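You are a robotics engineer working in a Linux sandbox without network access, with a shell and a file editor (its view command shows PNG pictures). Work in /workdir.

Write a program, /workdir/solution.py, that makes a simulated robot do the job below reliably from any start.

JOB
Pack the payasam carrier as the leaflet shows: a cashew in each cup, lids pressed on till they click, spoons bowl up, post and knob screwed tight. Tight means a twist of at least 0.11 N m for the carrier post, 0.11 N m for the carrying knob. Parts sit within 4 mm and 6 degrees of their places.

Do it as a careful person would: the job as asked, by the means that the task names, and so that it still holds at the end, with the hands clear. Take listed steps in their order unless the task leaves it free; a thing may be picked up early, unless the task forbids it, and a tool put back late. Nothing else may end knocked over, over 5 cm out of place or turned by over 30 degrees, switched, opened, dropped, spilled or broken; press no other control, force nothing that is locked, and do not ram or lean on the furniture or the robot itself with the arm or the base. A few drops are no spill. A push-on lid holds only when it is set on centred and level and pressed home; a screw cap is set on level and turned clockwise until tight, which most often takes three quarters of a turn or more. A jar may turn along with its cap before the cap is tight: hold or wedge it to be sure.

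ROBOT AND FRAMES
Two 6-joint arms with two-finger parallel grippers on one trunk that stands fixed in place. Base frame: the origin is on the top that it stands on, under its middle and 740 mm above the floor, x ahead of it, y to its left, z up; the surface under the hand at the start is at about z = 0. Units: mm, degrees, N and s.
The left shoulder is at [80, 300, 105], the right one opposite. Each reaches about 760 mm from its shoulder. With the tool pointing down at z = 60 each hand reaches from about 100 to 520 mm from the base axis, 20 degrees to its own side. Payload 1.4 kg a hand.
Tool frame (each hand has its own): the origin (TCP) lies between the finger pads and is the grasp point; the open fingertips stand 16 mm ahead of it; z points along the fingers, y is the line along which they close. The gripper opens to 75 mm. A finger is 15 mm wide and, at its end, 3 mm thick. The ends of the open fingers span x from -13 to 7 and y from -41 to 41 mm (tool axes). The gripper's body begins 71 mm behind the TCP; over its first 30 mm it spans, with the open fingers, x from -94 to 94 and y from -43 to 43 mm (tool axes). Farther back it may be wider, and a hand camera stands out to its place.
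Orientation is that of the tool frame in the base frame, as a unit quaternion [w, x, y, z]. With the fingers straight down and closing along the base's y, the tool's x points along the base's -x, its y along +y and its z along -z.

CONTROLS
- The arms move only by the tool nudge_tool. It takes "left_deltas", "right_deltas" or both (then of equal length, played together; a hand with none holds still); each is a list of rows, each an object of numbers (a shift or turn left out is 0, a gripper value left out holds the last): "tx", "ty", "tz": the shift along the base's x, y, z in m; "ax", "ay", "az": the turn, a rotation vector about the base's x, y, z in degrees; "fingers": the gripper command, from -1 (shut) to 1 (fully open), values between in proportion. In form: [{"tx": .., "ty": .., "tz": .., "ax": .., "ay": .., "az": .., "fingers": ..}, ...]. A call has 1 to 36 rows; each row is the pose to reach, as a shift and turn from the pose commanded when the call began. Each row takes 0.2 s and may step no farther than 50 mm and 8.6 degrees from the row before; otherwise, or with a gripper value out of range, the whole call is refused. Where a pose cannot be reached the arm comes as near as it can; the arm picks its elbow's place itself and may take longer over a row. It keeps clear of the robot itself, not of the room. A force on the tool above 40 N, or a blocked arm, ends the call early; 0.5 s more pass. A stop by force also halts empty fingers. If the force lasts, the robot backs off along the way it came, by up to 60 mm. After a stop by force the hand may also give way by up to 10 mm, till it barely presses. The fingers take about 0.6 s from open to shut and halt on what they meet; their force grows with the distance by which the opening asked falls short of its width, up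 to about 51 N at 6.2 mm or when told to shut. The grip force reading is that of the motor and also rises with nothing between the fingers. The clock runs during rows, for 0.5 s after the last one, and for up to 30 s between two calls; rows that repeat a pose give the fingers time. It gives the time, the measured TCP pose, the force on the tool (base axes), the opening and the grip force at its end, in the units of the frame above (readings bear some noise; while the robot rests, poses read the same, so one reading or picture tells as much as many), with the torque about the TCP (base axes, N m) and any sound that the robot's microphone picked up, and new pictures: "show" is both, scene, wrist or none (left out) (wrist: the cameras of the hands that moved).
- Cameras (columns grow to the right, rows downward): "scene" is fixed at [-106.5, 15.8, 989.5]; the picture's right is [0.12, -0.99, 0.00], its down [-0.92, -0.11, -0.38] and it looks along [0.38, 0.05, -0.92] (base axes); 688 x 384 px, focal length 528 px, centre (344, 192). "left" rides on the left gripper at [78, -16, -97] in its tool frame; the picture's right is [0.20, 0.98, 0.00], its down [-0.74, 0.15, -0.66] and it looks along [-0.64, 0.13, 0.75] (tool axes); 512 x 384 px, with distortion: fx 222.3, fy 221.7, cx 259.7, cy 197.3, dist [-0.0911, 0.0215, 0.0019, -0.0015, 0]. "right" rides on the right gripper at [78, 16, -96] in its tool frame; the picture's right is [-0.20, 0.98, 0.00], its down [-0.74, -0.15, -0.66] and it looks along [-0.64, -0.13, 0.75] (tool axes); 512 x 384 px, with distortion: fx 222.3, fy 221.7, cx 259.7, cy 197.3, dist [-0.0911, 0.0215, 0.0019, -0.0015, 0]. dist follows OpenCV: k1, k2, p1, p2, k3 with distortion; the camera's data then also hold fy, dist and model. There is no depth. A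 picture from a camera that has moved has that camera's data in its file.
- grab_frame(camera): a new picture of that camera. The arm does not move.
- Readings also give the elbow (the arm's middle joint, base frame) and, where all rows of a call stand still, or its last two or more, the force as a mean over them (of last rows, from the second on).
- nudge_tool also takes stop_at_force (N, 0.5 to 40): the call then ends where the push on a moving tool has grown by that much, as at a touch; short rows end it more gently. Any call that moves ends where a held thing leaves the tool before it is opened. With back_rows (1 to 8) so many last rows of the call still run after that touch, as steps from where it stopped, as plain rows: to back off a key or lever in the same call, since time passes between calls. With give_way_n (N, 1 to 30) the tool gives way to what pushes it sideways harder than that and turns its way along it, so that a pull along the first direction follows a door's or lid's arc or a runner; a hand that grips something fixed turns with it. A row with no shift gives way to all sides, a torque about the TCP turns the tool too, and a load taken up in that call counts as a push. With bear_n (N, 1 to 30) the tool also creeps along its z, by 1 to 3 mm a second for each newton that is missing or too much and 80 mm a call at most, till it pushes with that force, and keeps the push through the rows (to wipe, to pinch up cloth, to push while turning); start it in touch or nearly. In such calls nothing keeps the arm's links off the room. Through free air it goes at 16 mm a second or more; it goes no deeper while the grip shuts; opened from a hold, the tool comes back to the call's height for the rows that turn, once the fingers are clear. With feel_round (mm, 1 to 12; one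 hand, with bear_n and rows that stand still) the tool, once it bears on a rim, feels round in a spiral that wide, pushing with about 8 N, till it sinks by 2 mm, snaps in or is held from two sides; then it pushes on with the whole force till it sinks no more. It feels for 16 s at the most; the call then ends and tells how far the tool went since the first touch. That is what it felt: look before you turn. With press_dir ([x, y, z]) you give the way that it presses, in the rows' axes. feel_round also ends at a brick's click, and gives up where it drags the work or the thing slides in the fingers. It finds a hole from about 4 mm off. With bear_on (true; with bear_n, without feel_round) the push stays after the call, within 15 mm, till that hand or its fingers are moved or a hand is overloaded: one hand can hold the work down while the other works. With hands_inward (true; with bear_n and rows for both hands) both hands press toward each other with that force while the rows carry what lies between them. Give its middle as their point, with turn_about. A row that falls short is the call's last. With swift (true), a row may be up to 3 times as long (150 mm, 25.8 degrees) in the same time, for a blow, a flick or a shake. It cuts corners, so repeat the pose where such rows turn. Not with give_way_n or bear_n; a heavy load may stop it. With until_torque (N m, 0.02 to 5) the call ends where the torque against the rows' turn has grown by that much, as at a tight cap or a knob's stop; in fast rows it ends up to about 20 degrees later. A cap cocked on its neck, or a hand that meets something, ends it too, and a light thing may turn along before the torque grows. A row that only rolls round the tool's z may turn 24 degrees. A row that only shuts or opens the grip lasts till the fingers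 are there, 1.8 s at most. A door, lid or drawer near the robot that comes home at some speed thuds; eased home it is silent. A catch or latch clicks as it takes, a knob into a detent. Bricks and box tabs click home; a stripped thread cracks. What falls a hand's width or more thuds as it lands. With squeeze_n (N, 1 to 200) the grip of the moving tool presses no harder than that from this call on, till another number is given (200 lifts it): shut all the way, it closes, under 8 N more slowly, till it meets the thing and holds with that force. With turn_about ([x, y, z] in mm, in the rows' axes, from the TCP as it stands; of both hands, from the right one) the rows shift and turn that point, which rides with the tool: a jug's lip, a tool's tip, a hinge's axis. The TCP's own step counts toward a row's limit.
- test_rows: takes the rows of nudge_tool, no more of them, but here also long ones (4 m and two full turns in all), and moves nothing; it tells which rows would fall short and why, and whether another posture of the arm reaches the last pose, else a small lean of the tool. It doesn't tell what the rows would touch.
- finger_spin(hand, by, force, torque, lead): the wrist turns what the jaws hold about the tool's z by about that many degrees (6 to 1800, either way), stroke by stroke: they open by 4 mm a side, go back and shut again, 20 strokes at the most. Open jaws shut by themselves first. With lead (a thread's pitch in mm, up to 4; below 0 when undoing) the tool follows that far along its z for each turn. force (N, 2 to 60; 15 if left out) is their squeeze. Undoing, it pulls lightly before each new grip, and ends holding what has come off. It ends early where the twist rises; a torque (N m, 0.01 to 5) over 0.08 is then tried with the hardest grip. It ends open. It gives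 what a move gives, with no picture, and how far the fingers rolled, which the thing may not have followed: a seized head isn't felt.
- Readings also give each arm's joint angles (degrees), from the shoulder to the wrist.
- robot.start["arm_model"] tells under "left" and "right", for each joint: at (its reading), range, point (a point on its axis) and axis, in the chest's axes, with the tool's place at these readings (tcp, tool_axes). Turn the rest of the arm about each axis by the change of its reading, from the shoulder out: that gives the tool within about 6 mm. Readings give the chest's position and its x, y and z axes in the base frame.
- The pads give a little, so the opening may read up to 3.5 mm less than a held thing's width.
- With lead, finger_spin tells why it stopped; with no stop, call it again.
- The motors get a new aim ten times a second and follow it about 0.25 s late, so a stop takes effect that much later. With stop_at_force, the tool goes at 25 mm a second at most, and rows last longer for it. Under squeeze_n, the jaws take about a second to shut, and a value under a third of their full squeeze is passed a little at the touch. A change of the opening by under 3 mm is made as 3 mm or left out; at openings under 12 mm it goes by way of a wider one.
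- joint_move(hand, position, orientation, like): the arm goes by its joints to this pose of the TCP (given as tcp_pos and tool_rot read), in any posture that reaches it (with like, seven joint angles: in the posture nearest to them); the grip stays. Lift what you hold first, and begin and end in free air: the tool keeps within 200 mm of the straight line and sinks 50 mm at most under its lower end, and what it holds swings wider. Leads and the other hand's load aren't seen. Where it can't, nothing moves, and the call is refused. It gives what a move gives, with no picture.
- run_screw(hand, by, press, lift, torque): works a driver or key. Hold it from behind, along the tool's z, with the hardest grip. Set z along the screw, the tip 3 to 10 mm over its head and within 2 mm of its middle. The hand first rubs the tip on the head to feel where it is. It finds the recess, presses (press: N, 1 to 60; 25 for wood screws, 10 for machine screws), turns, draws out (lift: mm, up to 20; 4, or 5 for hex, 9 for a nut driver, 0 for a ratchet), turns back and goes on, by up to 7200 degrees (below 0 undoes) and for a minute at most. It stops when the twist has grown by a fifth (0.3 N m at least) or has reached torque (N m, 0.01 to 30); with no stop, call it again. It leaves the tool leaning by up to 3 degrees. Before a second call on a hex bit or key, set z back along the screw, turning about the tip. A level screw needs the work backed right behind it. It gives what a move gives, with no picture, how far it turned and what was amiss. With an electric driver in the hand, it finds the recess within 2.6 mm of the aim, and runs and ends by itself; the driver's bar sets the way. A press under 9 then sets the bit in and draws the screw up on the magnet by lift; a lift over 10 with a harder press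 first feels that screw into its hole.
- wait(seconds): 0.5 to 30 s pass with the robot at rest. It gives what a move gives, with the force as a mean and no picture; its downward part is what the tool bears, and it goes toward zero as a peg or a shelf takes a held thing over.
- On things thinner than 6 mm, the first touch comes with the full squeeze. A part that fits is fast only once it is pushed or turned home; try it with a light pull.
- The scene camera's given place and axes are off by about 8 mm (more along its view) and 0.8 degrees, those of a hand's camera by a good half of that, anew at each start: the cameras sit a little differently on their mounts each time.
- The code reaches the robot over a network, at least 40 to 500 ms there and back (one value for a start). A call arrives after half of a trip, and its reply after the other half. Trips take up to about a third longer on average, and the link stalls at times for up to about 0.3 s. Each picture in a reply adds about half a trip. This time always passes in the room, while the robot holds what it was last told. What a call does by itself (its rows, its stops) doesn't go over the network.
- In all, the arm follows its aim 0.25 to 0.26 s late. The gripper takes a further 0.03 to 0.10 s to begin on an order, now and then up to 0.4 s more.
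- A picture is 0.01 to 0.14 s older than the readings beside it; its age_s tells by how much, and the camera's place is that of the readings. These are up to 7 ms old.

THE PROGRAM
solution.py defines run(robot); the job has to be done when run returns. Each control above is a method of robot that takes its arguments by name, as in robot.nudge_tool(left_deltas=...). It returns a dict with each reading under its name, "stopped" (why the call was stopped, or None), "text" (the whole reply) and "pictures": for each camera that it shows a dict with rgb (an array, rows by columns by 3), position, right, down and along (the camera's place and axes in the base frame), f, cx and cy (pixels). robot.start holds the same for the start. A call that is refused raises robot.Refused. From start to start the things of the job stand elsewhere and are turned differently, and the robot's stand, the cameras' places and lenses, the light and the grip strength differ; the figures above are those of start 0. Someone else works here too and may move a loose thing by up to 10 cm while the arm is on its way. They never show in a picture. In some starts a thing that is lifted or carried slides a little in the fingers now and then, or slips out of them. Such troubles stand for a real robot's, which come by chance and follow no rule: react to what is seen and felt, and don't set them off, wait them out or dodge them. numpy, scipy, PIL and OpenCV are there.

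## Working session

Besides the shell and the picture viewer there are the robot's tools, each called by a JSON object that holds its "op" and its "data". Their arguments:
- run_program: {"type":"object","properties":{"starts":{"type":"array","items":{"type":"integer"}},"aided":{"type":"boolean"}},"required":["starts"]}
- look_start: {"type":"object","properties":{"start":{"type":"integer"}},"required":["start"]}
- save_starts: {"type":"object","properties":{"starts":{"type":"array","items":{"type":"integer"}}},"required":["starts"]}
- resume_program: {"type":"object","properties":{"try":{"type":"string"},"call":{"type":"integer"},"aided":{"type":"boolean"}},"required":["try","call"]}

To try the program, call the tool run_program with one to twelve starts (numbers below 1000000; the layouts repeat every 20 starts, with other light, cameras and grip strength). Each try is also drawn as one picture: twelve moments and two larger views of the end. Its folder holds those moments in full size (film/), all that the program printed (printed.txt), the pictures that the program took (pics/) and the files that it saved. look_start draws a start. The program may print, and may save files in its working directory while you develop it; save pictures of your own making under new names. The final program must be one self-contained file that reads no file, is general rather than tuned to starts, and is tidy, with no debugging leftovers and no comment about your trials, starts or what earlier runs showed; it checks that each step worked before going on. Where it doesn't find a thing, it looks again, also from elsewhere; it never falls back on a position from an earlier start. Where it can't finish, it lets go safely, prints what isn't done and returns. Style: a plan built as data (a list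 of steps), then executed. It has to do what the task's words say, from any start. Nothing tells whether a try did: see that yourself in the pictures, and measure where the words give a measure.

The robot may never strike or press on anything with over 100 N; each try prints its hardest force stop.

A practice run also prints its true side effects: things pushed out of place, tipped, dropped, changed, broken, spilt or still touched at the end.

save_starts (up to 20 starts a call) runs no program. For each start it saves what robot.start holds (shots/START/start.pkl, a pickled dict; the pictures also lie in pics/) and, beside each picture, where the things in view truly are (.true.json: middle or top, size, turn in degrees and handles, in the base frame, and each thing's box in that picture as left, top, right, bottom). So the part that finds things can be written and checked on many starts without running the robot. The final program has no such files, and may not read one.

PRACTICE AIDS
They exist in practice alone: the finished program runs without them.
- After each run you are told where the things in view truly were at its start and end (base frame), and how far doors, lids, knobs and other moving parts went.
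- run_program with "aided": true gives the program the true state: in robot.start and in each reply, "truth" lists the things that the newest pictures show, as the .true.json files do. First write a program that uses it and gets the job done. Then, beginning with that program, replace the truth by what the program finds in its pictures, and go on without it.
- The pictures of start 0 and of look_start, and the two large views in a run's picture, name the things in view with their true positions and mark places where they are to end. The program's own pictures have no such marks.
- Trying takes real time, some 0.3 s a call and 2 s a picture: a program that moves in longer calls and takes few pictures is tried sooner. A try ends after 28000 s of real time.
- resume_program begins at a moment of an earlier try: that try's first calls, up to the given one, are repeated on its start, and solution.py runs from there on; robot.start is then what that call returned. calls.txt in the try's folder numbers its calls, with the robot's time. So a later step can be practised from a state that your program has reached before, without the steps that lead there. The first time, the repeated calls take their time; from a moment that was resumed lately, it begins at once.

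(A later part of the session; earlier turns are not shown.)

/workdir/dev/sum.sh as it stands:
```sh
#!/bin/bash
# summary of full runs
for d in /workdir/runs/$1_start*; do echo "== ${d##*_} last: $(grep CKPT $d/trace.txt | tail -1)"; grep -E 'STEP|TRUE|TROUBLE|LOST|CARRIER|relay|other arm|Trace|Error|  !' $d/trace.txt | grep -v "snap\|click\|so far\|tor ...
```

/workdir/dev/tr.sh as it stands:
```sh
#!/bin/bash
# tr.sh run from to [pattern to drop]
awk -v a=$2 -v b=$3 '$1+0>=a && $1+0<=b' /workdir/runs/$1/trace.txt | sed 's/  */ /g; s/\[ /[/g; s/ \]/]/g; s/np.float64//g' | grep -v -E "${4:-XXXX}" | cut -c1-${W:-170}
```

{"op": "run_program", "data": {"starts": [97,99,213,218,200,202], "aided": true}}

```text
start 97: the program ran to its end; ended at 1763 s after 1221 calls; force stops 0; side effects: none; picture: runs/043_start97/film.png
truly, at the start (base frame, mm): carrier base middle [266.0, 26.0, 22.0], turned -89.0 degrees; payasam cup middle [205.0, 209.0, 32.0], turned 90.0 degrees; fried cashew middle [197.0, 375.0, 9.0], turned 90.0 degrees; payasam spoon middle [364.0, -140.0, 56.0], turned -90.0 degrees; payasam cup middle [252.0, 313.0, 32.0], turned -21.0 degrees; payasam spoon middle [364.0, -190.0, 56.0], turned -90.0 degrees; payasam cup middle [297.0, 212.0, 32.0], turned 44.0 degrees; payasam spoon middle [364.0, -240.0, 56.0], turned -90.0 degrees; payasam cup middle [359.0, 311.0, 32.0], turned -9.0 degrees; fried cashew middle [375.0, 391.0, 9.0], turned 11.0 degrees; payasam spoon middle [364.0, -290.0, 56.0], turned -90.0 degrees; keeper plate middle [215.0, -333.0, 10.0], turned 90.0 degrees; thick washer middle [289.0, -290.0, 8.0], turned 174.0 degrees; cup lid middle [203.0, -145.0, 10.0], turned 90.0 degrees; cup lid middle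 [203.0, -230.0, 10.0], turned 90.0 degrees; cup lid middle [287.0, -145.0, 10.0], turned 90.0 degrees
truly, at the end (base frame, mm): carrier base middle [266.0, 26.0, 22.0], turned -89.0 degrees; payasam cup middle [225.0, -14.0, 35.0], turned 10.0 degrees; payasam spoon middle [270.0, -52.0, 59.0], turned -89.0 degrees; payasam cup middle [225.0, 65.0, 35.0], turned -91.0 degrees; payasam spoon middle [268.0, 104.0, 59.0], turned -90.0 degrees; payasam cup middle [306.0, 66.0, 35.0], turned 54.0 degrees; payasam spoon middle [191.0, 25.0, 59.0], turned -92.0 degrees; payasam spoon middle [346.0, 27.0, 59.0], turned -89.0 degrees; keeper plate middle [265.0, 26.0, 74.0], turned -162.0 degrees; thick washer middle [266.0, 26.0, 84.0], turned -93.0 degrees; cup lid middle [307.0, -13.0, 60.0], turned 89.0 degrees; cup lid middle [225.0, -14.0, 60.0], turned 163.0 degrees; cup lid middle [225.0, 65.0, 60.0], turned 133.0 degrees; cup lid middle [306.0, 66.0, 60.0], turned 131.0 degrees; carrying knob middle [266.0, 26.0, 108.0], turned 141.0 degrees; teal tray middle [275.0, 285.0, 6.0], turned -90.0 degrees
The carrier is packed.
real 2142 cpu 186

start 99: the program ran to its end; ended at 2288 s after 1349 calls; force stops 0; side effects: none; picture: runs/043_start99/film.png
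truly, at the start (base frame, mm): carrier base middle [315.0, -80.0, 22.0], turned -90.0 degrees; payasam cup middle [289.0, 102.0, 32.0], turned 161.0 degrees; fried cashew middle [247.0, 275.0, 9.0], turned 90.0 degrees; payasam spoon middle [414.0, -240.0, 56.0], turned -90.0 degrees; payasam cup middle [300.0, 183.0, 32.0], turned -163.0 degrees; fried cashew middle [432.0, 125.0, 9.0], turned -28.0 degrees; payasam spoon middle [414.0, -290.0, 56.0], turned -90.0 degrees; payasam cup middle [375.0, 90.0, 32.0], turned 90.0 degrees; fried cashew middle [326.0, 287.0, 9.0], turned -109.0 degrees; payasam spoon middle [414.0, -340.0, 56.0], turned -90.0 degrees; payasam cup middle [405.0, 200.0, 32.0], turned 59.0 degrees; fried cashew middle [270.0, 241.0, 9.0], turned 179.0 degrees; payasam spoon middle [414.0, -390.0, 56.0], turned -90.0 degrees; keeper plate middle [265.0, -433.0, 10.0], turned 90.0 degrees; thick washer middle [190.0, -307.0, 4.0], turned 95.0 degrees; cup lid middle [253.0, -245.0, 10.0], turned 90.0 degrees
truly, at the end (base frame, mm): carrier base middle [315.0, -80.0, 22.0], turned -90.0 degrees; payasam cup middle [354.0, -41.0, 35.0], turned 130.0 degrees; payasam spoon middle [318.0, -159.0, 59.0], turned -90.0 degrees; payasam cup middle [274.0, -119.0, 35.0], turned 147.0 degrees; payasam spoon middle [318.0, -2.0, 59.0], turned -92.0 degrees; payasam spoon middle [396.0, -80.0, 59.0], turned -90.0 degrees; payasam cup middle [274.0, -41.0, 35.0], turned 19.0 degrees; payasam spoon middle [239.0, -80.0, 59.0], turned -91.0 degrees; keeper plate middle [315.0, -80.0, 74.0], turned 146.0 degrees; thick washer middle [314.0, -80.0, 84.0], turned 24.0 degrees; cup lid middle [274.0, -41.0, 60.0], turned 80.0 degrees; cup lid middle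 [354.0, -41.0, 60.0], turned 143.0 degrees; cup lid middle [274.0, -119.0, 60.0], turned 81.0 degrees; cup lid middle [356.0, -121.0, 60.0], turned 150.0 degrees; carrying knob middle [315.0, -80.0, 108.0], turned 128.0 degrees; teal tray middle [325.0, -345.0, 20.0], turned -90.0 degrees
cup 1 in its ring: the cup is not where it was
cup 2 in its ring: the left arm was stopped: stopped in row 4 (left hand): the held thing left the tool; the commanded pose is now the measured one
washer on the post: something is under the right hand's fingers
washer on the post: something is in the right hand's way
washer on the post: something is under the right hand's fingers
spoon in tube 4: the spoon does not sit right
The carrier is packed.
real 2547 cpu 226

start 213: the program ran to its end; ended at 1726 s after 1170 calls; force stops 0; side effects: none; picture: runs/043_start213/film.png
truly, at the start (base frame, mm): carrier base middle [315.0, 20.0, 22.0], turned -90.0 degrees; payasam cup middle [293.0, 216.0, 32.0], turned 37.0 degrees; fried cashew middle [247.0, 375.0, 9.0], turned 90.0 degrees; payasam spoon middle [414.0, -140.0, 56.0], turned -90.0 degrees; payasam cup middle [283.0, 310.0, 32.0], turned -38.0 degrees; fried cashew middle [190.0, 224.0, 5.0], turned -129.0 degrees; payasam spoon middle [414.0, -190.0, 56.0], turned -90.0 degrees; payasam cup middle [405.0, 196.0, 32.0], turned -100.0 degrees; fried cashew middle [361.0, 385.0, 9.0], turned 1.0 degrees; payasam spoon middle [414.0, -240.0, 56.0], turned -90.0 degrees; payasam cup middle [414.0, 313.0, 32.0], turned -82.0 degrees; fried cashew middle [368.0, 257.0, 9.0], turned -94.0 degrees; payasam spoon middle [414.0, -290.0, 56.0], turned -90.0 degrees; keeper plate middle [265.0, -333.0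, 10.0], turned 90.0 degrees; thick washer middle [350.0, -298.0, 8.0], turned 90.0 degrees; cup lid middle [253.0, -145.0, 10.0], turned 90.0 degrees
truly, at the end (base frame, mm): carrier base middle [315.0, 20.0, 22.0], turned -90.0 degrees; payasam cup middle [356.0, 59.0, 35.0], turned 46.0 degrees; payasam spoon middle [241.0, 20.0, 59.0], turned -86.0 degrees; payasam spoon middle [318.0, -58.0, 59.0], turned -90.0 degrees; payasam cup middle [275.0, 60.0, 35.0], turned -140.0 degrees; payasam spoon middle [318.0, 98.0, 59.0], turned -91.0 degrees; payasam cup middle [276.0, -19.0, 35.0], turned -173.0 degrees; payasam spoon middle [396.0, 20.0, 59.0], turned -92.0 degrees; keeper plate middle [315.0, 20.0, 74.0], turned 149.0 degrees; thick washer middle [315.0, 19.0, 84.0], turned -151.0 degrees; cup lid middle [354.0, -20.0, 60.0], turned 79.0 degrees; cup lid middle [356.0, 59.0, 60.0], turned 121.0 degrees; cup lid middle [276.0, -19.0, 60.0], turned 103.0 degrees; cup lid middle [275.0, 60.0, 60.0], turned 138.0 degrees; carrying knob middle [315.0, 20.0, 108.0], turned 117.0 degrees; teal tray middle [325.0, 285.0, 6.0], turned -90.0 degrees
lid pressed on cup 3: the lid is not where it was
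The carrier is packed.
real 2035 cpu 165

start 218: the program ran to its end; ended at 1819 s after 1242 calls; force stops 0; side effects: none; picture: runs/043_start218/film.png
truly, at the start (base frame, mm): carrier base middle [328.0, 121.0, 22.0], turned -91.0 degrees; payasam cup middle [290.0, 298.0, 32.0], turned -51.0 degrees; fried cashew middle [247.0, 475.0, 9.0], turned 90.0 degrees; payasam spoon middle [414.0, -40.0, 56.0], turned -90.0 degrees; payasam cup middle [262.0, 421.0, 32.0], turned 89.0 degrees; fried cashew middle [413.0, 344.0, 9.0], turned 143.0 degrees; payasam spoon middle [414.0, -90.0, 56.0], turned -90.0 degrees; payasam cup middle [375.0, 290.0, 32.0], turned 90.0 degrees; fried cashew middle [192.0, 433.0, 5.0], turned -77.0 degrees; payasam spoon middle [414.0, -140.0, 56.0], turned -90.0 degrees; payasam cup middle [389.0, 413.0, 32.0], turned -6.0 degrees; fried cashew middle [426.0, 492.0, 9.0], turned 167.0 degrees; payasam spoon middle [414.0, -190.0, 56.0], turned -90.0 degrees; keeper plate middle [265.0, -233.0, 10.0], turned 90.0 degrees; thick washer middle [350.0, -198.0, 8.0], turned 90.0 degrees; cup lid middle [253.0, -45.0, 10.0], turned 90.0 degrees
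truly, at the end (base frame, mm): carrier base middle [328.0, 121.0, 22.0], turned -91.0 degrees; payasam cup middle [368.0, 160.0, 35.0], turned -62.0 degrees; payasam spoon middle [409.0, 120.0, 59.0], turned -92.0 degrees; payasam spoon middle [328.0, 43.0, 59.0], turned -91.0 degrees; payasam cup middle [286.0, 83.0, 35.0], turned 9.0 degrees; payasam spoon middle [252.0, 123.0, 59.0], turned -89.0 degrees; payasam cup middle [287.0, 163.0, 35.0], turned -57.0 degrees; payasam spoon middle [331.0, 199.0, 59.0], turned -88.0 degrees; keeper plate middle [327.0, 121.0, 74.0], turned 179.0 degrees; thick washer middle [328.0, 121.0, 84.0], turned 121.0 degrees; cup lid middle [287.0, 163.0, 60.0], turned 109.0 degrees; cup lid middle [368.0, 160.0, 60.0], turned 110.0 degrees; cup lid middle [286.0, 83.0, 60.0], turned 59.0 degrees; cup lid middle [366.0, 81.0, 60.0], turned 140.0 degrees; carrying knob middle [328.0, 121.0, 108.0], turned 123.0 degrees; teal tray middle [325.0, 385.0, 6.0], turned -90.0 degrees
keeper plate on the post: something is in the right hand's way
The carrier is packed.
real 2282 cpu 177

start 200: the program ran to its end; ended at 1763 s after 1234 calls; force stops 0; side effects: none; picture: runs/043_start200/film.png
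truly, at the start (base frame, mm): carrier base middle [315.0, 70.0, 22.0], turned -90.0 degrees; payasam cup middle [228.0, 220.0, 32.0], turned -132.0 degrees; fried cashew middle [232.0, 426.0, 9.0], turned 93.0 degrees; payasam spoon middle [414.0, -90.0, 56.0], turned -90.0 degrees; payasam cup middle [231.0, 319.0, 32.0], turned 126.0 degrees; fried cashew middle [300.0, 354.0, 9.0], turned -56.0 degrees; payasam spoon middle [414.0, -140.0, 56.0], turned -90.0 degrees; payasam cup middle [406.0, 261.0, 32.0], turned -168.0 degrees; fried cashew middle [306.0, 434.0, 9.0], turned 56.0 degrees; payasam spoon middle [414.0, -190.0, 56.0], turned -90.0 degrees; payasam cup middle [364.0, 337.0, 32.0], turned 93.0 degrees; fried cashew middle [313.0, 249.0, 9.0], turned 26.0 degrees; payasam spoon middle [414.0, -240.0, 56.0], turned -90.0 degrees; keeper plate middle [265.0, -283.0, 10.0], turned 90.0 degrees; thick washer middle [368.0, -262.0, 8.0], turned -164.0 degrees; cup lid middle [253.0, -95.0, 10.0], turned 90.0 degrees
truly, at the end (base frame, mm): carrier base middle [315.0, 70.0, 22.0], turned -90.0 degrees; payasam cup middle [275.0, 110.0, 35.0], turned -162.0 degrees; payasam spoon middle [318.0, -8.0, 59.0], turned -91.0 degrees; payasam cup middle [276.0, 30.0, 35.0], turned 30.0 degrees; payasam spoon middle [241.0, 70.0, 59.0], turned -91.0 degrees; payasam cup middle [355.0, 30.0, 35.0], turned 161.0 degrees; payasam spoon middle [317.0, 148.0, 59.0], turned -89.0 degrees; payasam cup middle [355.0, 110.0, 35.0], turned 73.0 degrees; payasam spoon middle [397.0, 70.0, 59.0], turned -89.0 degrees; keeper plate middle [315.0, 70.0, 74.0], turned 141.0 degrees; thick washer middle [315.0, 70.0, 84.0], turned -159.0 degrees; cup lid middle [355.0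, 110.0, 60.0], turned 120.0 degrees; cup lid middle [355.0, 30.0, 60.0], turned 101.0 degrees; cup lid middle [276.0, 30.0, 60.0], turned 99.0 degrees; cup lid middle [275.0, 110.0, 60.0], turned 150.0 degrees; carrying knob middle [315.0, 70.0, 108.0], turned 136.0 degrees
cashew in cup 1: the fingers closed to 0.0 mm on the cashew
spoon in tube 1: the spoon is not where it was
spoon in tube 4: the spoon does not sit right
The carrier is packed.
real 2161 cpu 164

start 202: the program ran to its end; ended at 1841 s after 1221 calls; force stops 0; side effects: none; picture: runs/043_start202/film.png
truly, at the start (base frame, mm): carrier base middle [334.0, 74.0, 22.0], turned -175.0 degrees; payasam cup middle [233.0, 242.0, 32.0], turned 11.0 degrees; payasam spoon middle [408.0, -93.0, 56.0], turned -90.0 degrees; payasam cup middle [269.0, 353.0, 32.0], turned -98.0 degrees; fried cashew middle [350.0, 425.0, 9.0], turned 102.0 degrees; payasam spoon middle [408.0, -143.0, 56.0], turned -90.0 degrees; payasam cup middle [392.0, 252.0, 32.0], turned 66.0 degrees; fried cashew middle [316.0, 292.0, 9.0], turned -118.0 degrees; payasam spoon middle [409.0, -193.0, 56.0], turned -90.0 degrees; payasam cup middle [375.0, 330.0, 32.0], turned 90.0 degrees; fried cashew middle [424.0, 392.0, 9.0], turned -53.0 degrees; payasam spoon middle [409.0, -243.0, 56.0], turned -90.0 degrees; keeper plate middle [260.0, -287.0, 10.0], turned 90.0 degrees; thick washer middle [368.0, -256.0, 8.0], turned 154.0 degrees; cup lid middle [247.0, -99.0, 10.0], turned 90.0 degrees; cup lid middle [248.0, -184.0, 10.0], turned 90.0 degrees
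truly, at the end (base frame, mm): carrier base middle [334.0, 74.0, 22.0], turned -175.0 degrees; payasam spoon middle [343.0, -4.0, 59.0], turned -84.0 degrees; payasam cup middle [292.0, 111.0, 35.0], turned -148.0 degrees; payasam spoon middle [259.0, 68.0, 59.0], turned -86.0 degrees; payasam cup middle [378.0, 37.0, 35.0], turned 31.0 degrees; payasam spoon middle [330.0, 151.0, 59.0], turned -85.0 degrees; payasam cup middle [371.0, 118.0, 35.0], turned 74.0 degrees; payasam spoon middle [415.0, 80.0, 59.0], turned -85.0 degrees; keeper plate middle [334.0, 74.0, 74.0], turned 144.0 degrees; thick washer middle [334.0, 74.0, 84.0], turned -72.0 degrees; cup lid middle [371.0, 118.0, 60.0], turned 94.0 degrees; cup lid middle [378.0, 37.0, 60.0], turned 114.0 degrees; cup lid middle [295.0, 30.0, 60.0], turned 107.0 degrees; cup lid middle [292.0, 111.0, 60.0], turned 154.0 degrees; carrier post middle [334.0, 74.0, 53.0], turned 137.0 degrees; carrying knob middle [334.0, 74.0, 108.0], turned 127.0 degrees
cup 1 in its ring: the cup is not where it was
spoon in tube 2: something is in the right hand's way
The carrier is packed.
real 2175 cpu 158
```

```bash
cd /workdir; export OMP_NUM_THREADS=1; cp dev/prog.py dev/prog043.py; rm -rf src_bak7; cp -r src src_bak7; dev/sum.sh 043 | sed 's/{[0-9]* [a-z]* hand out of reach[^}]*}//g; s/{[0-9]* stops so far[^}]*}//g' | cut -c1-700; grep -n "TROUBLE" runs/043_start99/trace.txt | cut -c1-150
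```

```text
== start200 last: 1226 CKPT after 19 True
 |0 |1 |2 |3 |4 |5 <380 TROUBLE the fingers closed to 0.0 mm on the cashew> <383 LOST cashew [305. 437. 3.]> |6 |7 |8 |9 |10 T80.2/t0/y30 |11 T80.1/t0/y30 |12 T80.1/t0/y11 |13  |14 |15 |16 <940 TROUBLE the spoon is not where it was> <943 LOST spoon [404. -90. 2.]> T4.0/t3/y1 |17 relay |18  
T4.0/t4/y-1 |19 <1186 TROUBLE the spoon does not sit right> T3.0/t2/y-1
== start202 last: 1216 CKPT after 19 True
 |0  |1 <224 TROUBLE the cup is not where it was> <227 LOST cup [270. 353. 4.]> |2 |3 |4 |5 |6 |7 |8 |9 |10 |11 T80.8/t0/y-1 |12 |13  |14 |15 |16 T3.4/t3/y0 |17 <1035 TROUBLE something is in the right hand's way> T3.8/t1/y0 |18 |19
== start213 last: 1162 CKPT after 19 True
 |0 |1 |2 |3 |4 |5 |6 |7 |8 |9 T229.2/t0/y0 |10 |11 <581 TROUBLE the lid is not where it was> <584 LOST lid [332. -230. 4.]> T112.6/t0/y-11 |12 T79.1/t0/y-11 |13 |14 |15 |16 T3.0/t1/y-2 |17 T3.0/t3/y-1 |18  T4.0/t4/y4 |19 T3.0/t1/y0
== start218 last: 1234 CKPT after 19 True
 |0  |1 |2 |3 |4 |5 |6 |7 |8 |9 T235.8/t0/y1 |10 T79.8/t0/y21 |11 |12 T81.4/t0/y20 |13 <725 TROUBLE something is in the right hand's way> |14  |15 |16 T4.0/t4/y-1 |17 relay |18 |19
== start97 last: 1212 CKPT after 19 True
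 |0 |1 |2 |3 |4 |5 |6 |7 |8 |9 T235.3/t0/y-1 |10 |11 T113.3/t0/y-2 |12  |13  |14 |15 |16 T3.0/t1/y0 |17 T3.4/t2/y-1 |18  T3.0/t1/y-3 |19
== start99 last: 1341 CKPT after 19 True
 |0 |1 <227 TROUBLE the cup is not where it was> <230 LOST cup [289. 104. 5.]> |2 {289 stopped in row 4 (left hand): the held thing lef} <289 TROUBLE the left arm was stopped: stopped in row 4 (left hand): the held thing left the tool; the commanded pose is now the measured one> <293 LOST cup [371. 94. 0.]> |3  |4 |5 |6 <469 CARRIER?> |7 |8 |9 
|10 T161.2/t0/y0 |11 |12 T80.2/t0/y-10 |13 |14 <772 TROUBLE something is under the right hand's fingers> GUARD GUARD GUARD GUARD <827 TROUBLE something is in the right hand's way> GUARD <855 TROUBLE something is under the right hand's fingers> |15 |16 T3.0/t3/y0 |17 T3.0/t1/y-2 |18 T3.0/t1/y-1 |19 <1297 TROUBLE the spoon does not sit right> T3.2/t1/y0
131:227 TROUBLE the cup is not where it was
173:289 TROUBLE the left arm was stopped: stopped in row 4 (left hand): the held thing left the tool; the commanded pose is now the measured one
519:772 TROUBLE something is under the right hand's fingers
551:827 TROUBLE something is in the right hand's way
561:855 TROUBLE something is under the right hand's fingers
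822:1297 TROUBLE the spoon does not sit right
```

```bash
cd /workdir; n=$(grep "left the tool" runs/043_start99/trace.txt | head -1 | cut -d' ' -f1); W=220 dev/tr.sh 043_start99 $((n-32)) $((n+60)) 'zzz' | grep -v "stops so far: 1 \[" | cut -c1-220
```

```text
257 look r [0.2 0.2 -0.1] carrier:0.41/0.5 cup:0.40/0.7 cup:0.29/0.7 ERR[1. -0. -2.] 0/0
258 helper [150] 123
259 look r [-0. 0.2 0.] carrier:0.41/0.5 cup:0.42/0.7 ERR[1. 1. -2.] 0/0
260 look l [-0.1 -0.9 0.6] carrier:0.40/0.9 cup:0.36/0.6>[0.7 0.2 -1.1 -0.1 -0.1 -0.] ERR[0. 0. -1.] 0/0
262 settle 1 [-1.8 -1.3 2.3] -> [-0.8 -0.6 -0.5] [-0.1 0.2 -0.1]
263 look r [0.6 -0.2 -0.] carrier:0.40/0.4 cup:0.36/0.7 ERR[0. -1. -1.] 0/0
264 look l [-0. 0.1 -0.2] carrier:0.41/0.8 cup:0.43/0.5 ERR[1. 1. -1.] 0/0
264 settle 0 [0.5 -0.7 0.3] -> [0.5 -0.7 0.3] [-0.2 -0.1 0.]
265 first [-1.9 -0.5 1.] 0.5 [0.2 0.2 1.3]
266 look r [0.8 -0.8 0.] carrier:0.41/0.4 cup:0.39/0.6 ERR[-0. -0. -2.] 0/1
267 look l [0.1 0. -0.] carrier:0.40/0.8 cup:0.32/0.3 ERR[0. -0. -2.] 0/1
267 seen [-1. -1.5 0.8] 0.7
272 look r [0.1 0.8 0.3] carrier:0.42/0.5 cup:0.44/0.9>[-0.9 -0.8 0.1 -0.2 1.1 0.]
272 placed [-1.7 -1.3 -0.1] 1.2 0.44
272 TRUE cup [-1.1 -1.1] 35.0 tilt 0 yaw 40
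272 CKPT after 1 True
272 STEP 2 cup 2 in its ring
272 ROUTE cup [375. 92. 4.] [355. -118. 7.] 0.4 left 20.0 -30 310.0 [-0. 0. 0.] direct
275 look l [1.5 0.7 -0.5] carrier:0.39/0.4 cup:0.54/1.0
277 settle 1 [-0.2 1.6 1.4] -> [0.8 0.6 -0.5] [-0.3 -0.3 0.1]
278 look l [0.6 0.1 -0.3] carrier:0.41/0.3 cup:0.54/1.0
281 settle 2 [-0.2 2. 1.1] -> [0.9 -0.9 0.] [-0.2 -0.5 0.2]
282 look l [0.6 -0.1 -0.2] carrier:0.42/0.3
284 settle 2 [1.5 -1. -0.2] -> [0.1 -0.9 -0.9] [-0. -0.4 0.2]
288 look l [1.7 -0.7 2.8] carrier:0.41/0.3 cup:0.56/0.7 ERR[0. -0. -1.] 1/1
288 width 51.0
289 ! stopped in row 4 (left hand): the held thing left the tool; the commanded pose is now the measured one []
289 TROUBLE the left arm was stopped: stopped in row 4 (left hand): the held thing left the tool; the commanded pose is now the measured one
293 LOST cup [371. 94. 0.]
295 look l [0.4 0.2 0.6] carrier:0.48/0.6
297 look l [0.3 -0. -0.] carrier:0.44/0.8
299 look l [0.5 0.3 0.] carrier:0.39/0.4
299 NOTICED cup [369. 89. 4.] 0.32 0.46
299 NOTICED cashew [430. 128. 4.] 0.2 0.28
299 ROUTE cup [369. 89. 4.] [355. -118. 7.] 0.2 right 15.0 50 10.0 [-0. 0. 0.] direct
302 look r [-2.1 -1.9 -2.2] carrier:0.55/0.0 cup:0.46/1.0>[0.5 1.4 0. -0.1 0.1 -0.]
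311 settle 8 [-0.8 2.3 4.3] -> [1. 1. 3.1] [2.1 -1.7 -0.1]
312 look r [0.2 -2.1 -0.1] carrier:0.53/0.0 cup:0.48/1.0
318 settle 5 [1.1 2.9 14.8] -> [1.4 -0.1 -1.2] [-0.2 -0.3 0.]
319 look r [-0.4 -1.1 0.1] carrier:0.51/0.1
320 settle 1 [0.9 -1.3 -1.1] -> [-0.3 -0.2 -1.1] [-0.5 -0.3 0.5]
324 look r [0.6 0.7 1.4] carrier:0.21/0.1 cup:0.44/0.7>[0. 1.3 0. -1.3 0.4 1.1] cup:0.11/1.0 cashew:0.07/0.6 ERR[-2. 0. -6.] 1/2
324 width 51.5
326 look r [0.5 0.9 -0.] carrier:0.34/0.4 cup:0.46/0.7 spoon:0.65/0.6>[-0.9 -1.8 -0.2 -2.2 4.4 0.5] stand:0.14/1.0 ERR[2. 0. -2.] 1/1
327 helper [150] 132
328 look r [-0.2 0. 0.5] carrier:0.37/0.4 cup:0.45/0.7 stand:0.04/1.0 ERR[2. -0. -3.] 1/1
329 look l [-0.6 -0.5 -0.1] carrier:0.39/0.8 cup:0.35/0.6>[0.6 0.2 -1.1 -0.1 0.1 0.1] ERR[1. -0. -2.] 1/1
331 settle 1 [-2.5 0.8 0.2] -> [-0.7 -0.2 -0.3] [-0.3 0.1 -0.4]
332 look r [0.7 -0.3 0.6] carrier:0.38/0.4 cup:0.47/0.7 stand:0.10/1.0 ERR[0. 0. -2.] 1/1
333 look l [0.1 0. 0.1] carrier:0.45/0.8 cup:0.28/0.5 ERR[0. 0. -2.] 1/1
337 settle 4 [0.3 -0.7 1.3] -> [-0.3 0.4 0.1] [-0.2 -0.1 0.4]
338 first [-0.3 0.3 2.1] 0.1 [-2. 1. 1.5]
339 look r [-0. -0. 0.3] carrier:0.42/0.4 cup:0.52/0.6 stand:0.19/0.7 ERR[-0. 0. -1.] 1/0
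340 look l [0.1 0. -0.] carrier:0.43/0.8 cup:0.35/0.4 ERR[-0. 0. -1.] 1/0
340 seen [-0.3 0.3 2.2] 0.1
342 look r [0.1 -0. 0.2] carrier:0.41/0.4 cup:0.41/0.6>[1.2 0.2 -1. -0.4 2.1 0.5] stand:0.12/0.7 ERR[-1. 0. -1.] 0/2
343 look l [0. 0. -0.1] carrier:0.42/0.8 cup:0.28/0.4 ERR[-1. 0. -1.] 0/2
343 second [-0.8 0.3 1.] 2.1 [2.1 1.6 6.2]
347 look r [0.9 0.3 1.7] carrier:0.38/0.4 cup:0.45/0.9>[-0.6 0.2 0. -0.5 1.6 0.] stand:0.08/1.0
347 placed [-0.8 0.1 0.2] 1.7 0.45
347 TRUE cup [0.9 0.2] 35.0 tilt 0 yaw -33
347 CKPT after 2 True
347 STEP 3 cup 3 in its ring
347 ROUTE cup [405. 203. 4.] [274. -37. 8.] 0.0 left 10.0 -20 300.0 [-0. -0. 0.] direct
```

```bash
cd /workdir && ls && wc -l src/*.py && cat build.sh && grep -n "say(" src/[a-e]_*.py
```

```text
__pycache__
build.sh
dev
kin0.py
pics
runs
shots
solution.py
src
src_bak1
src_bak2
src_bak3
src_bak4
src_bak5
src_bak6
src_bak7
start0
v
   303 src/a_geo.py
   233 src/b_see.py
   263 src/c_arm.py
   323 src/d_room.py
   850 src/e_job.py
   102 src/z_dev.py
  2074 total
#!/bin/bash
cd /workdir; cat src/[a-e]_*.py > dev/prog.py
if [ "$1" = final ]; then cp dev/prog.py solution.py; else cat dev/prog.py src/z_dev.py $1 > solution.py; fi
python3 -m py_compile solution.py
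src/e_job.py:169:                    say('NOTICED', kind.name, pose[:3, 3].round(), round(score, 2), round(support, 2))
src/e_job.py:240:                say('LOST', body.kind.name, body.place().round())
src/e_job.py:383:        say('SHOVE', body.place().round(), round(grasp.cost, 1), grasp.tilt, round(wrapped(grasp.take + bearing(body.pose()[:3, 0]))), grasp.shift.round())
src/e_job.py:423:        say('  clamped', arm.width)
src/e_job.py:457:                say('  helper', np.flatnonzero((poses == pose).all((1, 2))), round(cdist(bones, busy).min()))
src/e_job.py:487:            say('  CARRIER?')
src/e_job.py:514:            say('  first', seat.offset(body).round(1), round(lean(body.pose()), 1), arm.force)
src/e_job.py:517:                say('  stirred', seat.offset(body).round(1), round(lean(body.pose()), 1), arm.force)
src/e_job.py:519:            say('  seen', seat.offset(body).round(1), round(lean(body.pose()), 1))
src/e_job.py:529:                    say('  second', seat.offset(body).round(1), round(lean(body.pose()), 1), arm.force)
src/e_job.py:541:        say('  seen', seat.offset(arm.held).round(1), round(lean(arm.held.pose()), 1))
src/e_job.py:575:        say('  slid', seat.offset(body).round(1), round(lean(body.pose()), 1), arm.force)
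src/e_job.py:578:        say('  down', seat.offset(body).round(1), (apply(inv(seat.pose()), apply(arm.pose(), bowl))).round(1), arm.force)
src/e_job.py:584:        say('  canted', seat.offset(body).round(1), (apply(inv(seat.pose()), apply(arm.pose(), bowl))).round(1), arm.force)
src/e_job.py:610:            say('  placed', seat.offset(body).round(1), apply(inv(seat.pose()) @ body.pose(), BOWL * UP)[:2].round(1) if body.kind is SPOON else '', round(lean(body.pose()), 1), shot.fits.get(body) and round(shot.fits[body].support, 2))
src/e_job.py:644:            say('ROUTE', kind.name, body.place().round(), stop.pose()[:3, 3].round(), round(grasp.cost, 1), grasp.arm.name, grasp.tilt, round(wrapped(grasp.take + bearing(body.pose()[:3, 0]))), grasp.leave, grasp.shift.round(), 'direct' if stop is seat else 'relay')
src/e_job.py:647:            say('  width', grasp.arm.width)
src/e_job.py:712:        say('SWING', arm.name, tilt, round(yaws[0]), round(yaws[-1]))
src/e_job.py:727:            say('  stroke', round(turned), resisted, seat.offset(body).round(2), round(lean(body.pose()), 1), arm.torque, room.carrier.place().round(1), round(bearing(room.carrier.pose()[:3, 0]), 1))
src/e_job.py:758:            say('  press', force, (apply(arm.pose(), TIP) - top).round(1), arm.force)
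src/e_job.py:793:                say('TROUBLE', trouble)
```

```bash
cd /workdir && cat src/a_geo.py
```

```text
"""Pack the payasam carrier as its leaflet shows.

Every part is found and followed in the hand cameras by fitting its outline.
One Kalman filter holds the parts' poses together with the arms' own errors,
so a hand is always steered relative to what its camera has just seen.
Lengths are in mm, angles in degrees; a twist is a shift and a rotation vector.
"""
from dataclasses import dataclass

import cv2
import numpy as np
from numpy.linalg import inv, norm, solve
from scipy.spatial.distance import cdist
from scipy.spatial.transform import Rotation

RAD = np.pi / 180
UP = np.array([0., 0., 1.])


class Trouble(Exception):
    """A step did not work out."""


class Missing(Trouble):
    """A part is nowhere to be found."""


class Misfit(Trouble):
    """A part that was set on would not fasten, and has to be set on anew."""


# ---------------------------------------------------------------- geometry

def turn(vector):
    return Rotation.from_rotvec(np.asarray(vector, float) * RAD).as_matrix()


def spin(degrees):
    return turn(np.multiply.outer(degrees, UP))


def angles(matrix):
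    return Rotation.from_matrix(matrix).as_rotvec() / RAD


def frame(place=(0, 0, 0), axes=np.eye(3)):
    place = np.asarray(place, float)
    pose = np.zeros(np.broadcast_shapes(place.shape[:-1], axes.shape[:-2]) + (4, 4))
    pose[..., :3, :3], pose[..., :3, 3], pose[..., 3, 3] = axes, place, 1
    return pose


def apply(pose, points):
    points = np.asarray(points, float)
    if pose.ndim == 2:
        return points @ pose[:3, :3].T + pose[:3, 3]
    return points @ pose[:, :3, :3].transpose(0, 2, 1) + pose[:, None, :3, 3]


def raised(pose, height):
    return frame(np.multiply.outer(height, UP)) @ pose


def twisted(pose, twist, about=None):
    about = pose[:3, 3] if about is None else about
    return frame(about + twist[:3], turn(twist[3:])) @ frame(-about) @ pose


def between(start, end):
    """The twist, about the start's origin, that leads from one pose to another."""
    rotation = end[..., :3, :3] @ start[..., :3, :3].swapaxes(-1, -2)
    return np.concatenate([end[..., :3, 3] - start[..., :3, 3], angles(rotation)], -1)


def lever(offset):
    """Restates a twist about a point that lies this far away."""
    matrix = np.eye(6)
    matrix[:3, 3:] = np.cross(np.eye(3), offset).T * RAD
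    return matrix


def spread(*sigma):
    return np.diag(np.square(np.array(sigma, float)))


def unit(vectors):
    return vectors / (norm(vectors, axis=-1, keepdims=True) + 1e-12)


def bearing(vector):
    return np.arctan2(vector[..., 1], vector[..., 0]) / RAD


def wrapped(degrees, period=360):
    return (degrees + period / 2) % period - period / 2


def pointing(yaw, tilt):
    """Tool axes: fingers down, leant forward by tilt, then turned by yaw."""
    return spin(yaw) @ turn(np.multiply.outer(tilt, [0, -1, 0])) @ np.diag([-1., 1, -1])


def righting(axis, most=180):
    """The least rotation that brings this axis upright, or as much of it as is allowed."""
    return turn(unit(np.cross(axis, UP)) * min(np.arccos(np.clip(axis[2], -1, 1)) / RAD, most))


def lean(pose):
    return np.arccos(np.clip(pose[2, 2], -1, 1)) / RAD


# ------------------------------------------------------------------ shapes

class Lathe:
    """A round solid, given by (radius, height) from its foot round to its top."""

    def __init__(self, profile, at=(0, 0), smooth=()):
        self.profile, self.at = np.array(profile, float), np.array([*at, 0.])
        self.corners = [i for i, (r, _) in enumerate(profile) if r > 0 and i not in smooth]
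        self.runs = np.diff(self.profile, axis=0)
        self.normals = unit(self.runs[:, ::-1] * [1, -1])
        self.bands = np.c_[np.tile(at, (len(self.runs), 1)), self.profile[:-1], self.runs]

    def outline(self, eye, step):
        """Points of its corners and silhouette, their tangents and outward normals."""
        eye, found = eye - self.at, []
        for i in self.corners:
            r, z = self.profile[i]
            a = np.linspace(0, 2 * np.pi, max(10, int(2 * np.pi * r / step)), endpoint=False)
            out = np.c_[np.cos(a), np.sin(a), 0 * a]
            nr, nz = unit(self.normals[max(i - 1, 0):i + 1].sum(0))
            found.append((r * out + z * UP, np.cross(UP, out), nr * out + nz * UP))
        for start, run, (nr, nz) in zip(self.profile, self.runs, self.normals):
            graze = (nr * start[0] + nz * (start[1] - eye[2])) / (nr * norm(eye[:2]) + 1e-9)
            count = int(norm(run) / step + 0.3)
            if nr < 0.3 or abs(graze) >= 1 or not count:
                continue
            r, z = (start + np.outer((np.arange(count) + 0.5) / count, run)).T[..., None]
            for a in bearing(eye) * RAD + np.arccos(graze) * np.array([-1, 1]):
                out = np.tile([np.cos(a), np.sin(a), 0], (count, 1))
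                found.append((r * out + z * UP, unit(run[0] * out + run[1] * UP), nr * out + nz * UP))
        points, tangents, normals = map(np.vstack, zip(*found))
        return points + self.at, tangents, normals


class Wire:
    """A line through (x, y, z, radius) knots: a bent rod, or the rounded edge of a blade round this inner point."""
    bands = np.zeros((0, 6))

    def __init__(self, knots, inner=None):
        self.knots, self.inner = np.array(knots, float), inner
        self.run = np.r_[0, np.cumsum(norm(np.diff(self.knots[:, :3], axis=0), axis=1))]

    def outline(self, eye, step):
        count = max(3, int(self.run[-1] / step))
        along = (np.arange(count) + 0.5) / count * self.run[-1]
        ends = [np.stack([np.interp(along + d, self.run, c) for c in self.knots.T], 1) for d in (-0.3, 0.3)]
        side = unit(np.cross(ends[1][:, :3] - ends[0][:, :3], eye - ends[0][:, :3]))
        signs = (-1, 1) if self.inner is None else [np.sign((side * (ends[0][:, :3] - self.inner)).sum(1))[:, None]]
        a, b = (np.vstack([end[:, :3] + s * side * end[:, 3:] for s in signs]) for end in ends)
        return (a + b) / 2, unit(b - a), unit(eye - a)


class Beads(Wire):
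    """A plump solid, made of overlapping balls (x, y, z, radius)."""

    def outline(self, eye, step):
        centres, radii = self.knots[:, :3], self.knots[:, 3]
        ray = unit(centres.mean(0) - eye)
        side = unit(np.cross(ray, (0.1, 0, 1)))
        around = np.transpose(arc(0, 360, int(8 * radii.max() / step) + 8))[:-1] @ [side, np.cross(ray, side)]
        points = (centres[:, None] + radii[:, None, None] * around).reshape(-1, 3)
        free = (norm(np.cross(points[:, None] - centres, ray), axis=2) > radii - 0.01).all(1)
        normals = np.tile(around, (len(radii), 1))[free]
        return points[free], np.cross(ray, normals), normals


class Shape:
    def __init__(self, *pieces):
        self.pieces = pieces
        self.bands = np.vstack([piece.bands for piece in pieces])
        self.cloud = self.outline(np.array([300., 200, 100]), 5)[0]
        low, high = self.cloud.min(0), self.cloud.max(0)
        self.radius, self.height = norm(self.cloud[:, :2], axis=1).max(), high[2]
        self.middle = np.array([0, 0, (low[2] + high[2]) / 2])
        self.size = norm(self.cloud - self.middle, axis=1).max()

    def outline(self, eye, step):
        return [np.vstack(x) for x in zip(*(piece.outline(eye, step) for piece in self.pieces))]

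    def hides(self, points, eye):
        """Which points lie behind one of its conical bands, seen from the eye."""
        cx, cy, r0, z0, dr, dz = self.bands.T
        dz = np.where(dz == 0, 1e-3, dz)
        (x, y, z), (u, v, w) = points.T[..., None], (eye - points).T[..., None]
        x, y, r, s = x - cx, y - cy, r0 + dr / dz * (z - z0), dr / dz * w
        a, b, c = u * u + v * v - s * s, x * u + y * v - r * s, x * x + y * y - r * r
        with np.errstate(all='ignore'):
            t = (np.multiply.outer([-1, 1], np.sqrt(b * b - a * c)) - b) / a
            part = (z + t * w - z0) / dz
        return ((t > 0) & (t < 1) & (part >= 0) & (part <= 1)).any((0, 2))


def arc(start, end, count):
    a = np.linspace(start, end, count) * RAD
    return np.cos(a), np.sin(a)


def patch(radius, low, high):
    """A spiral of points on which a thing's colour is sampled."""
    return np.c_[np.transpose(arc(0, 1510, 12)) * np.linspace(0.6, 1, 12)[:, None] * radius,
                 np.linspace(low, high, 12)]


# Colours as (log red/green, log green/blue, log brightness): the mean and its spread.
STEEL = (0, 0.02, 0), (0.13, 0.14, 1.2)
MIRROR = (0, 0.04, 0), (0.22, 0.18, 1.0)
PAYASAM = (0.4, 0.85, 0), (0.13, 0.3, 1.0)
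NUT = (0.14, 0.46, 0.6), (0.1, 0.15, 0.6)
ORANGE = (0.56, 0.8, 0.5), (0.17, 0.33, 0.8)
CREAM = (0.02, 0.03, 0.55), (0.12, 0.14, 0.6)
BLACK = (0.03, 0.03, -1.2), (0.17, 0.17, 0.7)

DECK = 6.2
RINGS = [(x, y) for x in (40.15, -40.15) for y in (40.15, -40.15)]
TUBES = [(78, 0), (0, 78), (-78, 0), (0, -78)]
RING_TOP, TUBE_TOP, STUD_TOP = 18.7, 43.4, 17.2
TUBE_PLAY, BOWL = 2.5, 87.6
TRAY_FLOOR, TRAY_RIM, STAND_FOOT = 4.0, 12.0, 17.0


@dataclass(eq=False)
class Kind:
    """A kind of thing: how it looks and how it is gripped."""
    name: str
    shape: Shape
    count: int = 1
    patch: np.ndarray = None
    tint: tuple = STEEL
    yaws: tuple = (0,)      # the turns at which it is looked for
    clear: float = 0.3      # the support above which a fit of its outline is believed
    tips: float = 1.3       # how high above its foot the fingertips take it
    width: float = 0
    give: float = 6         # how much less than its width the shut fingers may read
    squeeze: float = 25
    spare: float = 15       # how much wider than it the fingers open
    sides: tuple = ()       # the hand's yaws that suit it; any, if it is round

    @property
    def low(self):
        """Whether the fingertips take it close above what it stands on."""
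        return self.tips < 5


CARRIER = Kind(
    'carrier',
    Shape(Lathe([(95.8, 0), (95.8, DECK), (0, DECK)], smooth=[0]),
          Lathe([(3.6, DECK), (3.6, STUD_TOP), (0, STUD_TOP)]),
          *(Lathe([(24, DECK + 0.1), (24.7, RING_TOP), (22.8, DECK + 0.1)], at) for at in RINGS),
          *(Lathe([(7.3, DECK + 0.1), (7.3, TUBE_TOP), (6.8, TUBE_TOP), (6.8, DECK)], at, [2, 3]) for at in TUBES)),
    patch=patch(90, 6, 6), yaws=range(0, 90, 15))
POST = Kind(
    'post', Shape(Lathe([(8.75, 0), (8.75, 60.6), (3.7, 60.6), (3.7, 90.5), (2.9, 92), (0, 92)], smooth=[3])),
    patch=patch(3, 10, 55), tint=MIRROR, clear=0.22, tips=32, width=17.5, squeeze=50)
CUP = Kind(
    'cup', Shape(Lathe([(21.4, 0), (25.8, 52.9), (26.1, 54.6), (24, 54.6), (24.5, 39.6), (0, 39.6)], smooth=[1])),
    count=4, patch=patch(10, 48, 48), tint=PAYASAM, tips=34, width=51)
CASHEW = Kind(
    'cashew',
    Shape(Beads([(8.4 * c, 8.4 * s - 4.5, 4.5, 4.55 - 1.6 * c ** 6) for c, s in zip(*arc(12, 168, 13))])),
    count=4, patch=np.c_[np.transpose(arc(25, 155, 6)) * 8.4 - (0, 4.5), [5.5] * 6], tint=NUT,
    yaws=range(0, 360, 30), clear=0.24, width=23, give=16, squeeze=6, spare=10)
LID = Kind(
    'lid', Shape(Lathe([(28.7, 0), (28.7, 11.8), (0, 11.8)])),
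    count=4, patch=patch(22, 12, 12), tint=ORANGE, tips=1.8, width=57.5, squeeze=30)
PLATE = Kind(
    'plate', Shape(Lathe([(47.3, 0), (47.3, 4), (10, 1.6), (10, 11.6), (4.3, 11.6), (4.3, 0)], smooth=[0, 5])),
    patch=patch(40, 2, 2), tips=3.2, width=20, squeeze=40)
WASHER = Kind(
    'washer', Shape(Lathe([(11, 0), (11, 7.8), (4, 7.8), (4, 0)], smooth=[3])),
    patch=patch(8.5, 7, 7), tint=CREAM, width=22, give=7, squeeze=5)
KNOB = Kind(
    'knob', Shape(Lathe([(12.3, 0), (9.7, 18.9), (16.4, 25.7), (16.4, 36.8), (0, 40)], smooth=[1])),
    patch=patch(9, 15, 36), tint=BLACK, clear=0.24, tips=22, width=35, squeeze=30)
SPOON = Kind(
    'spoon',
    Shape(Wire([(-1.5, 9 * c, BOWL + 15.4 * s, 1) for c, s in zip(*arc(-74, 254, 28))], (-1.5, 0, BOWL)),
          *(Wire([(0, s * y, z, 1) for y, z in ((1.4, 71), (2.4, 45), (2.9, 25), (2.9, 8), (2.6, 1))], (0, 0, 25))
            for s in (-1, 1)),
          *(Wire([(0, -y, 1, 1), (0, y, 1, 1)], (0, 0, 25)) for y in (2, 2.5, 3))),
    count=4, patch=patch(2, 78, 96), tint=MIRROR, clear=0.22, tips=77, width=20, squeeze=20, sides=(0,))
STAND = Kind('stand', Shape(Lathe([(7.1, 0), (7.1, 35), (6, 35), (6, 0)], smooth=[2, 3])))

# The right hand as seen by its camera; the left one is its mirror image.
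CAMERA_MOUNT = frame((78.2, 16.1, -97.2), Rotation.from_matrix(
    [[-0.2033, -0.7383, -0.6431], [0.9791, -0.1533, -0.1336], [0, -0.6568, 0.7541]]).as_matrix())
FINGER_EDGES = (
    [(-65.9, 3.3, -55), (-5.8, -0.3, 12.6), (6.2, 0.3, 13.8), (6.2, 2.8, 13.8),
     (6.75, 7.5, -13.9), (6.5, 25.2, -55.7), (6.5, 25.2, -60)],
    [(-56.5, -2.4, -45), (-5.8, 0.3, 12.6), (6.2, -0.3, 13.8), (6.2, -2.8, 13.8),
     (7.2, -6.8, -14.1), (6.5, -22.85, -50.7), (5.1, -24.25, -66)])
FULL_OPENING = 75.0
TIP = np.array([2., 0, 15])
```

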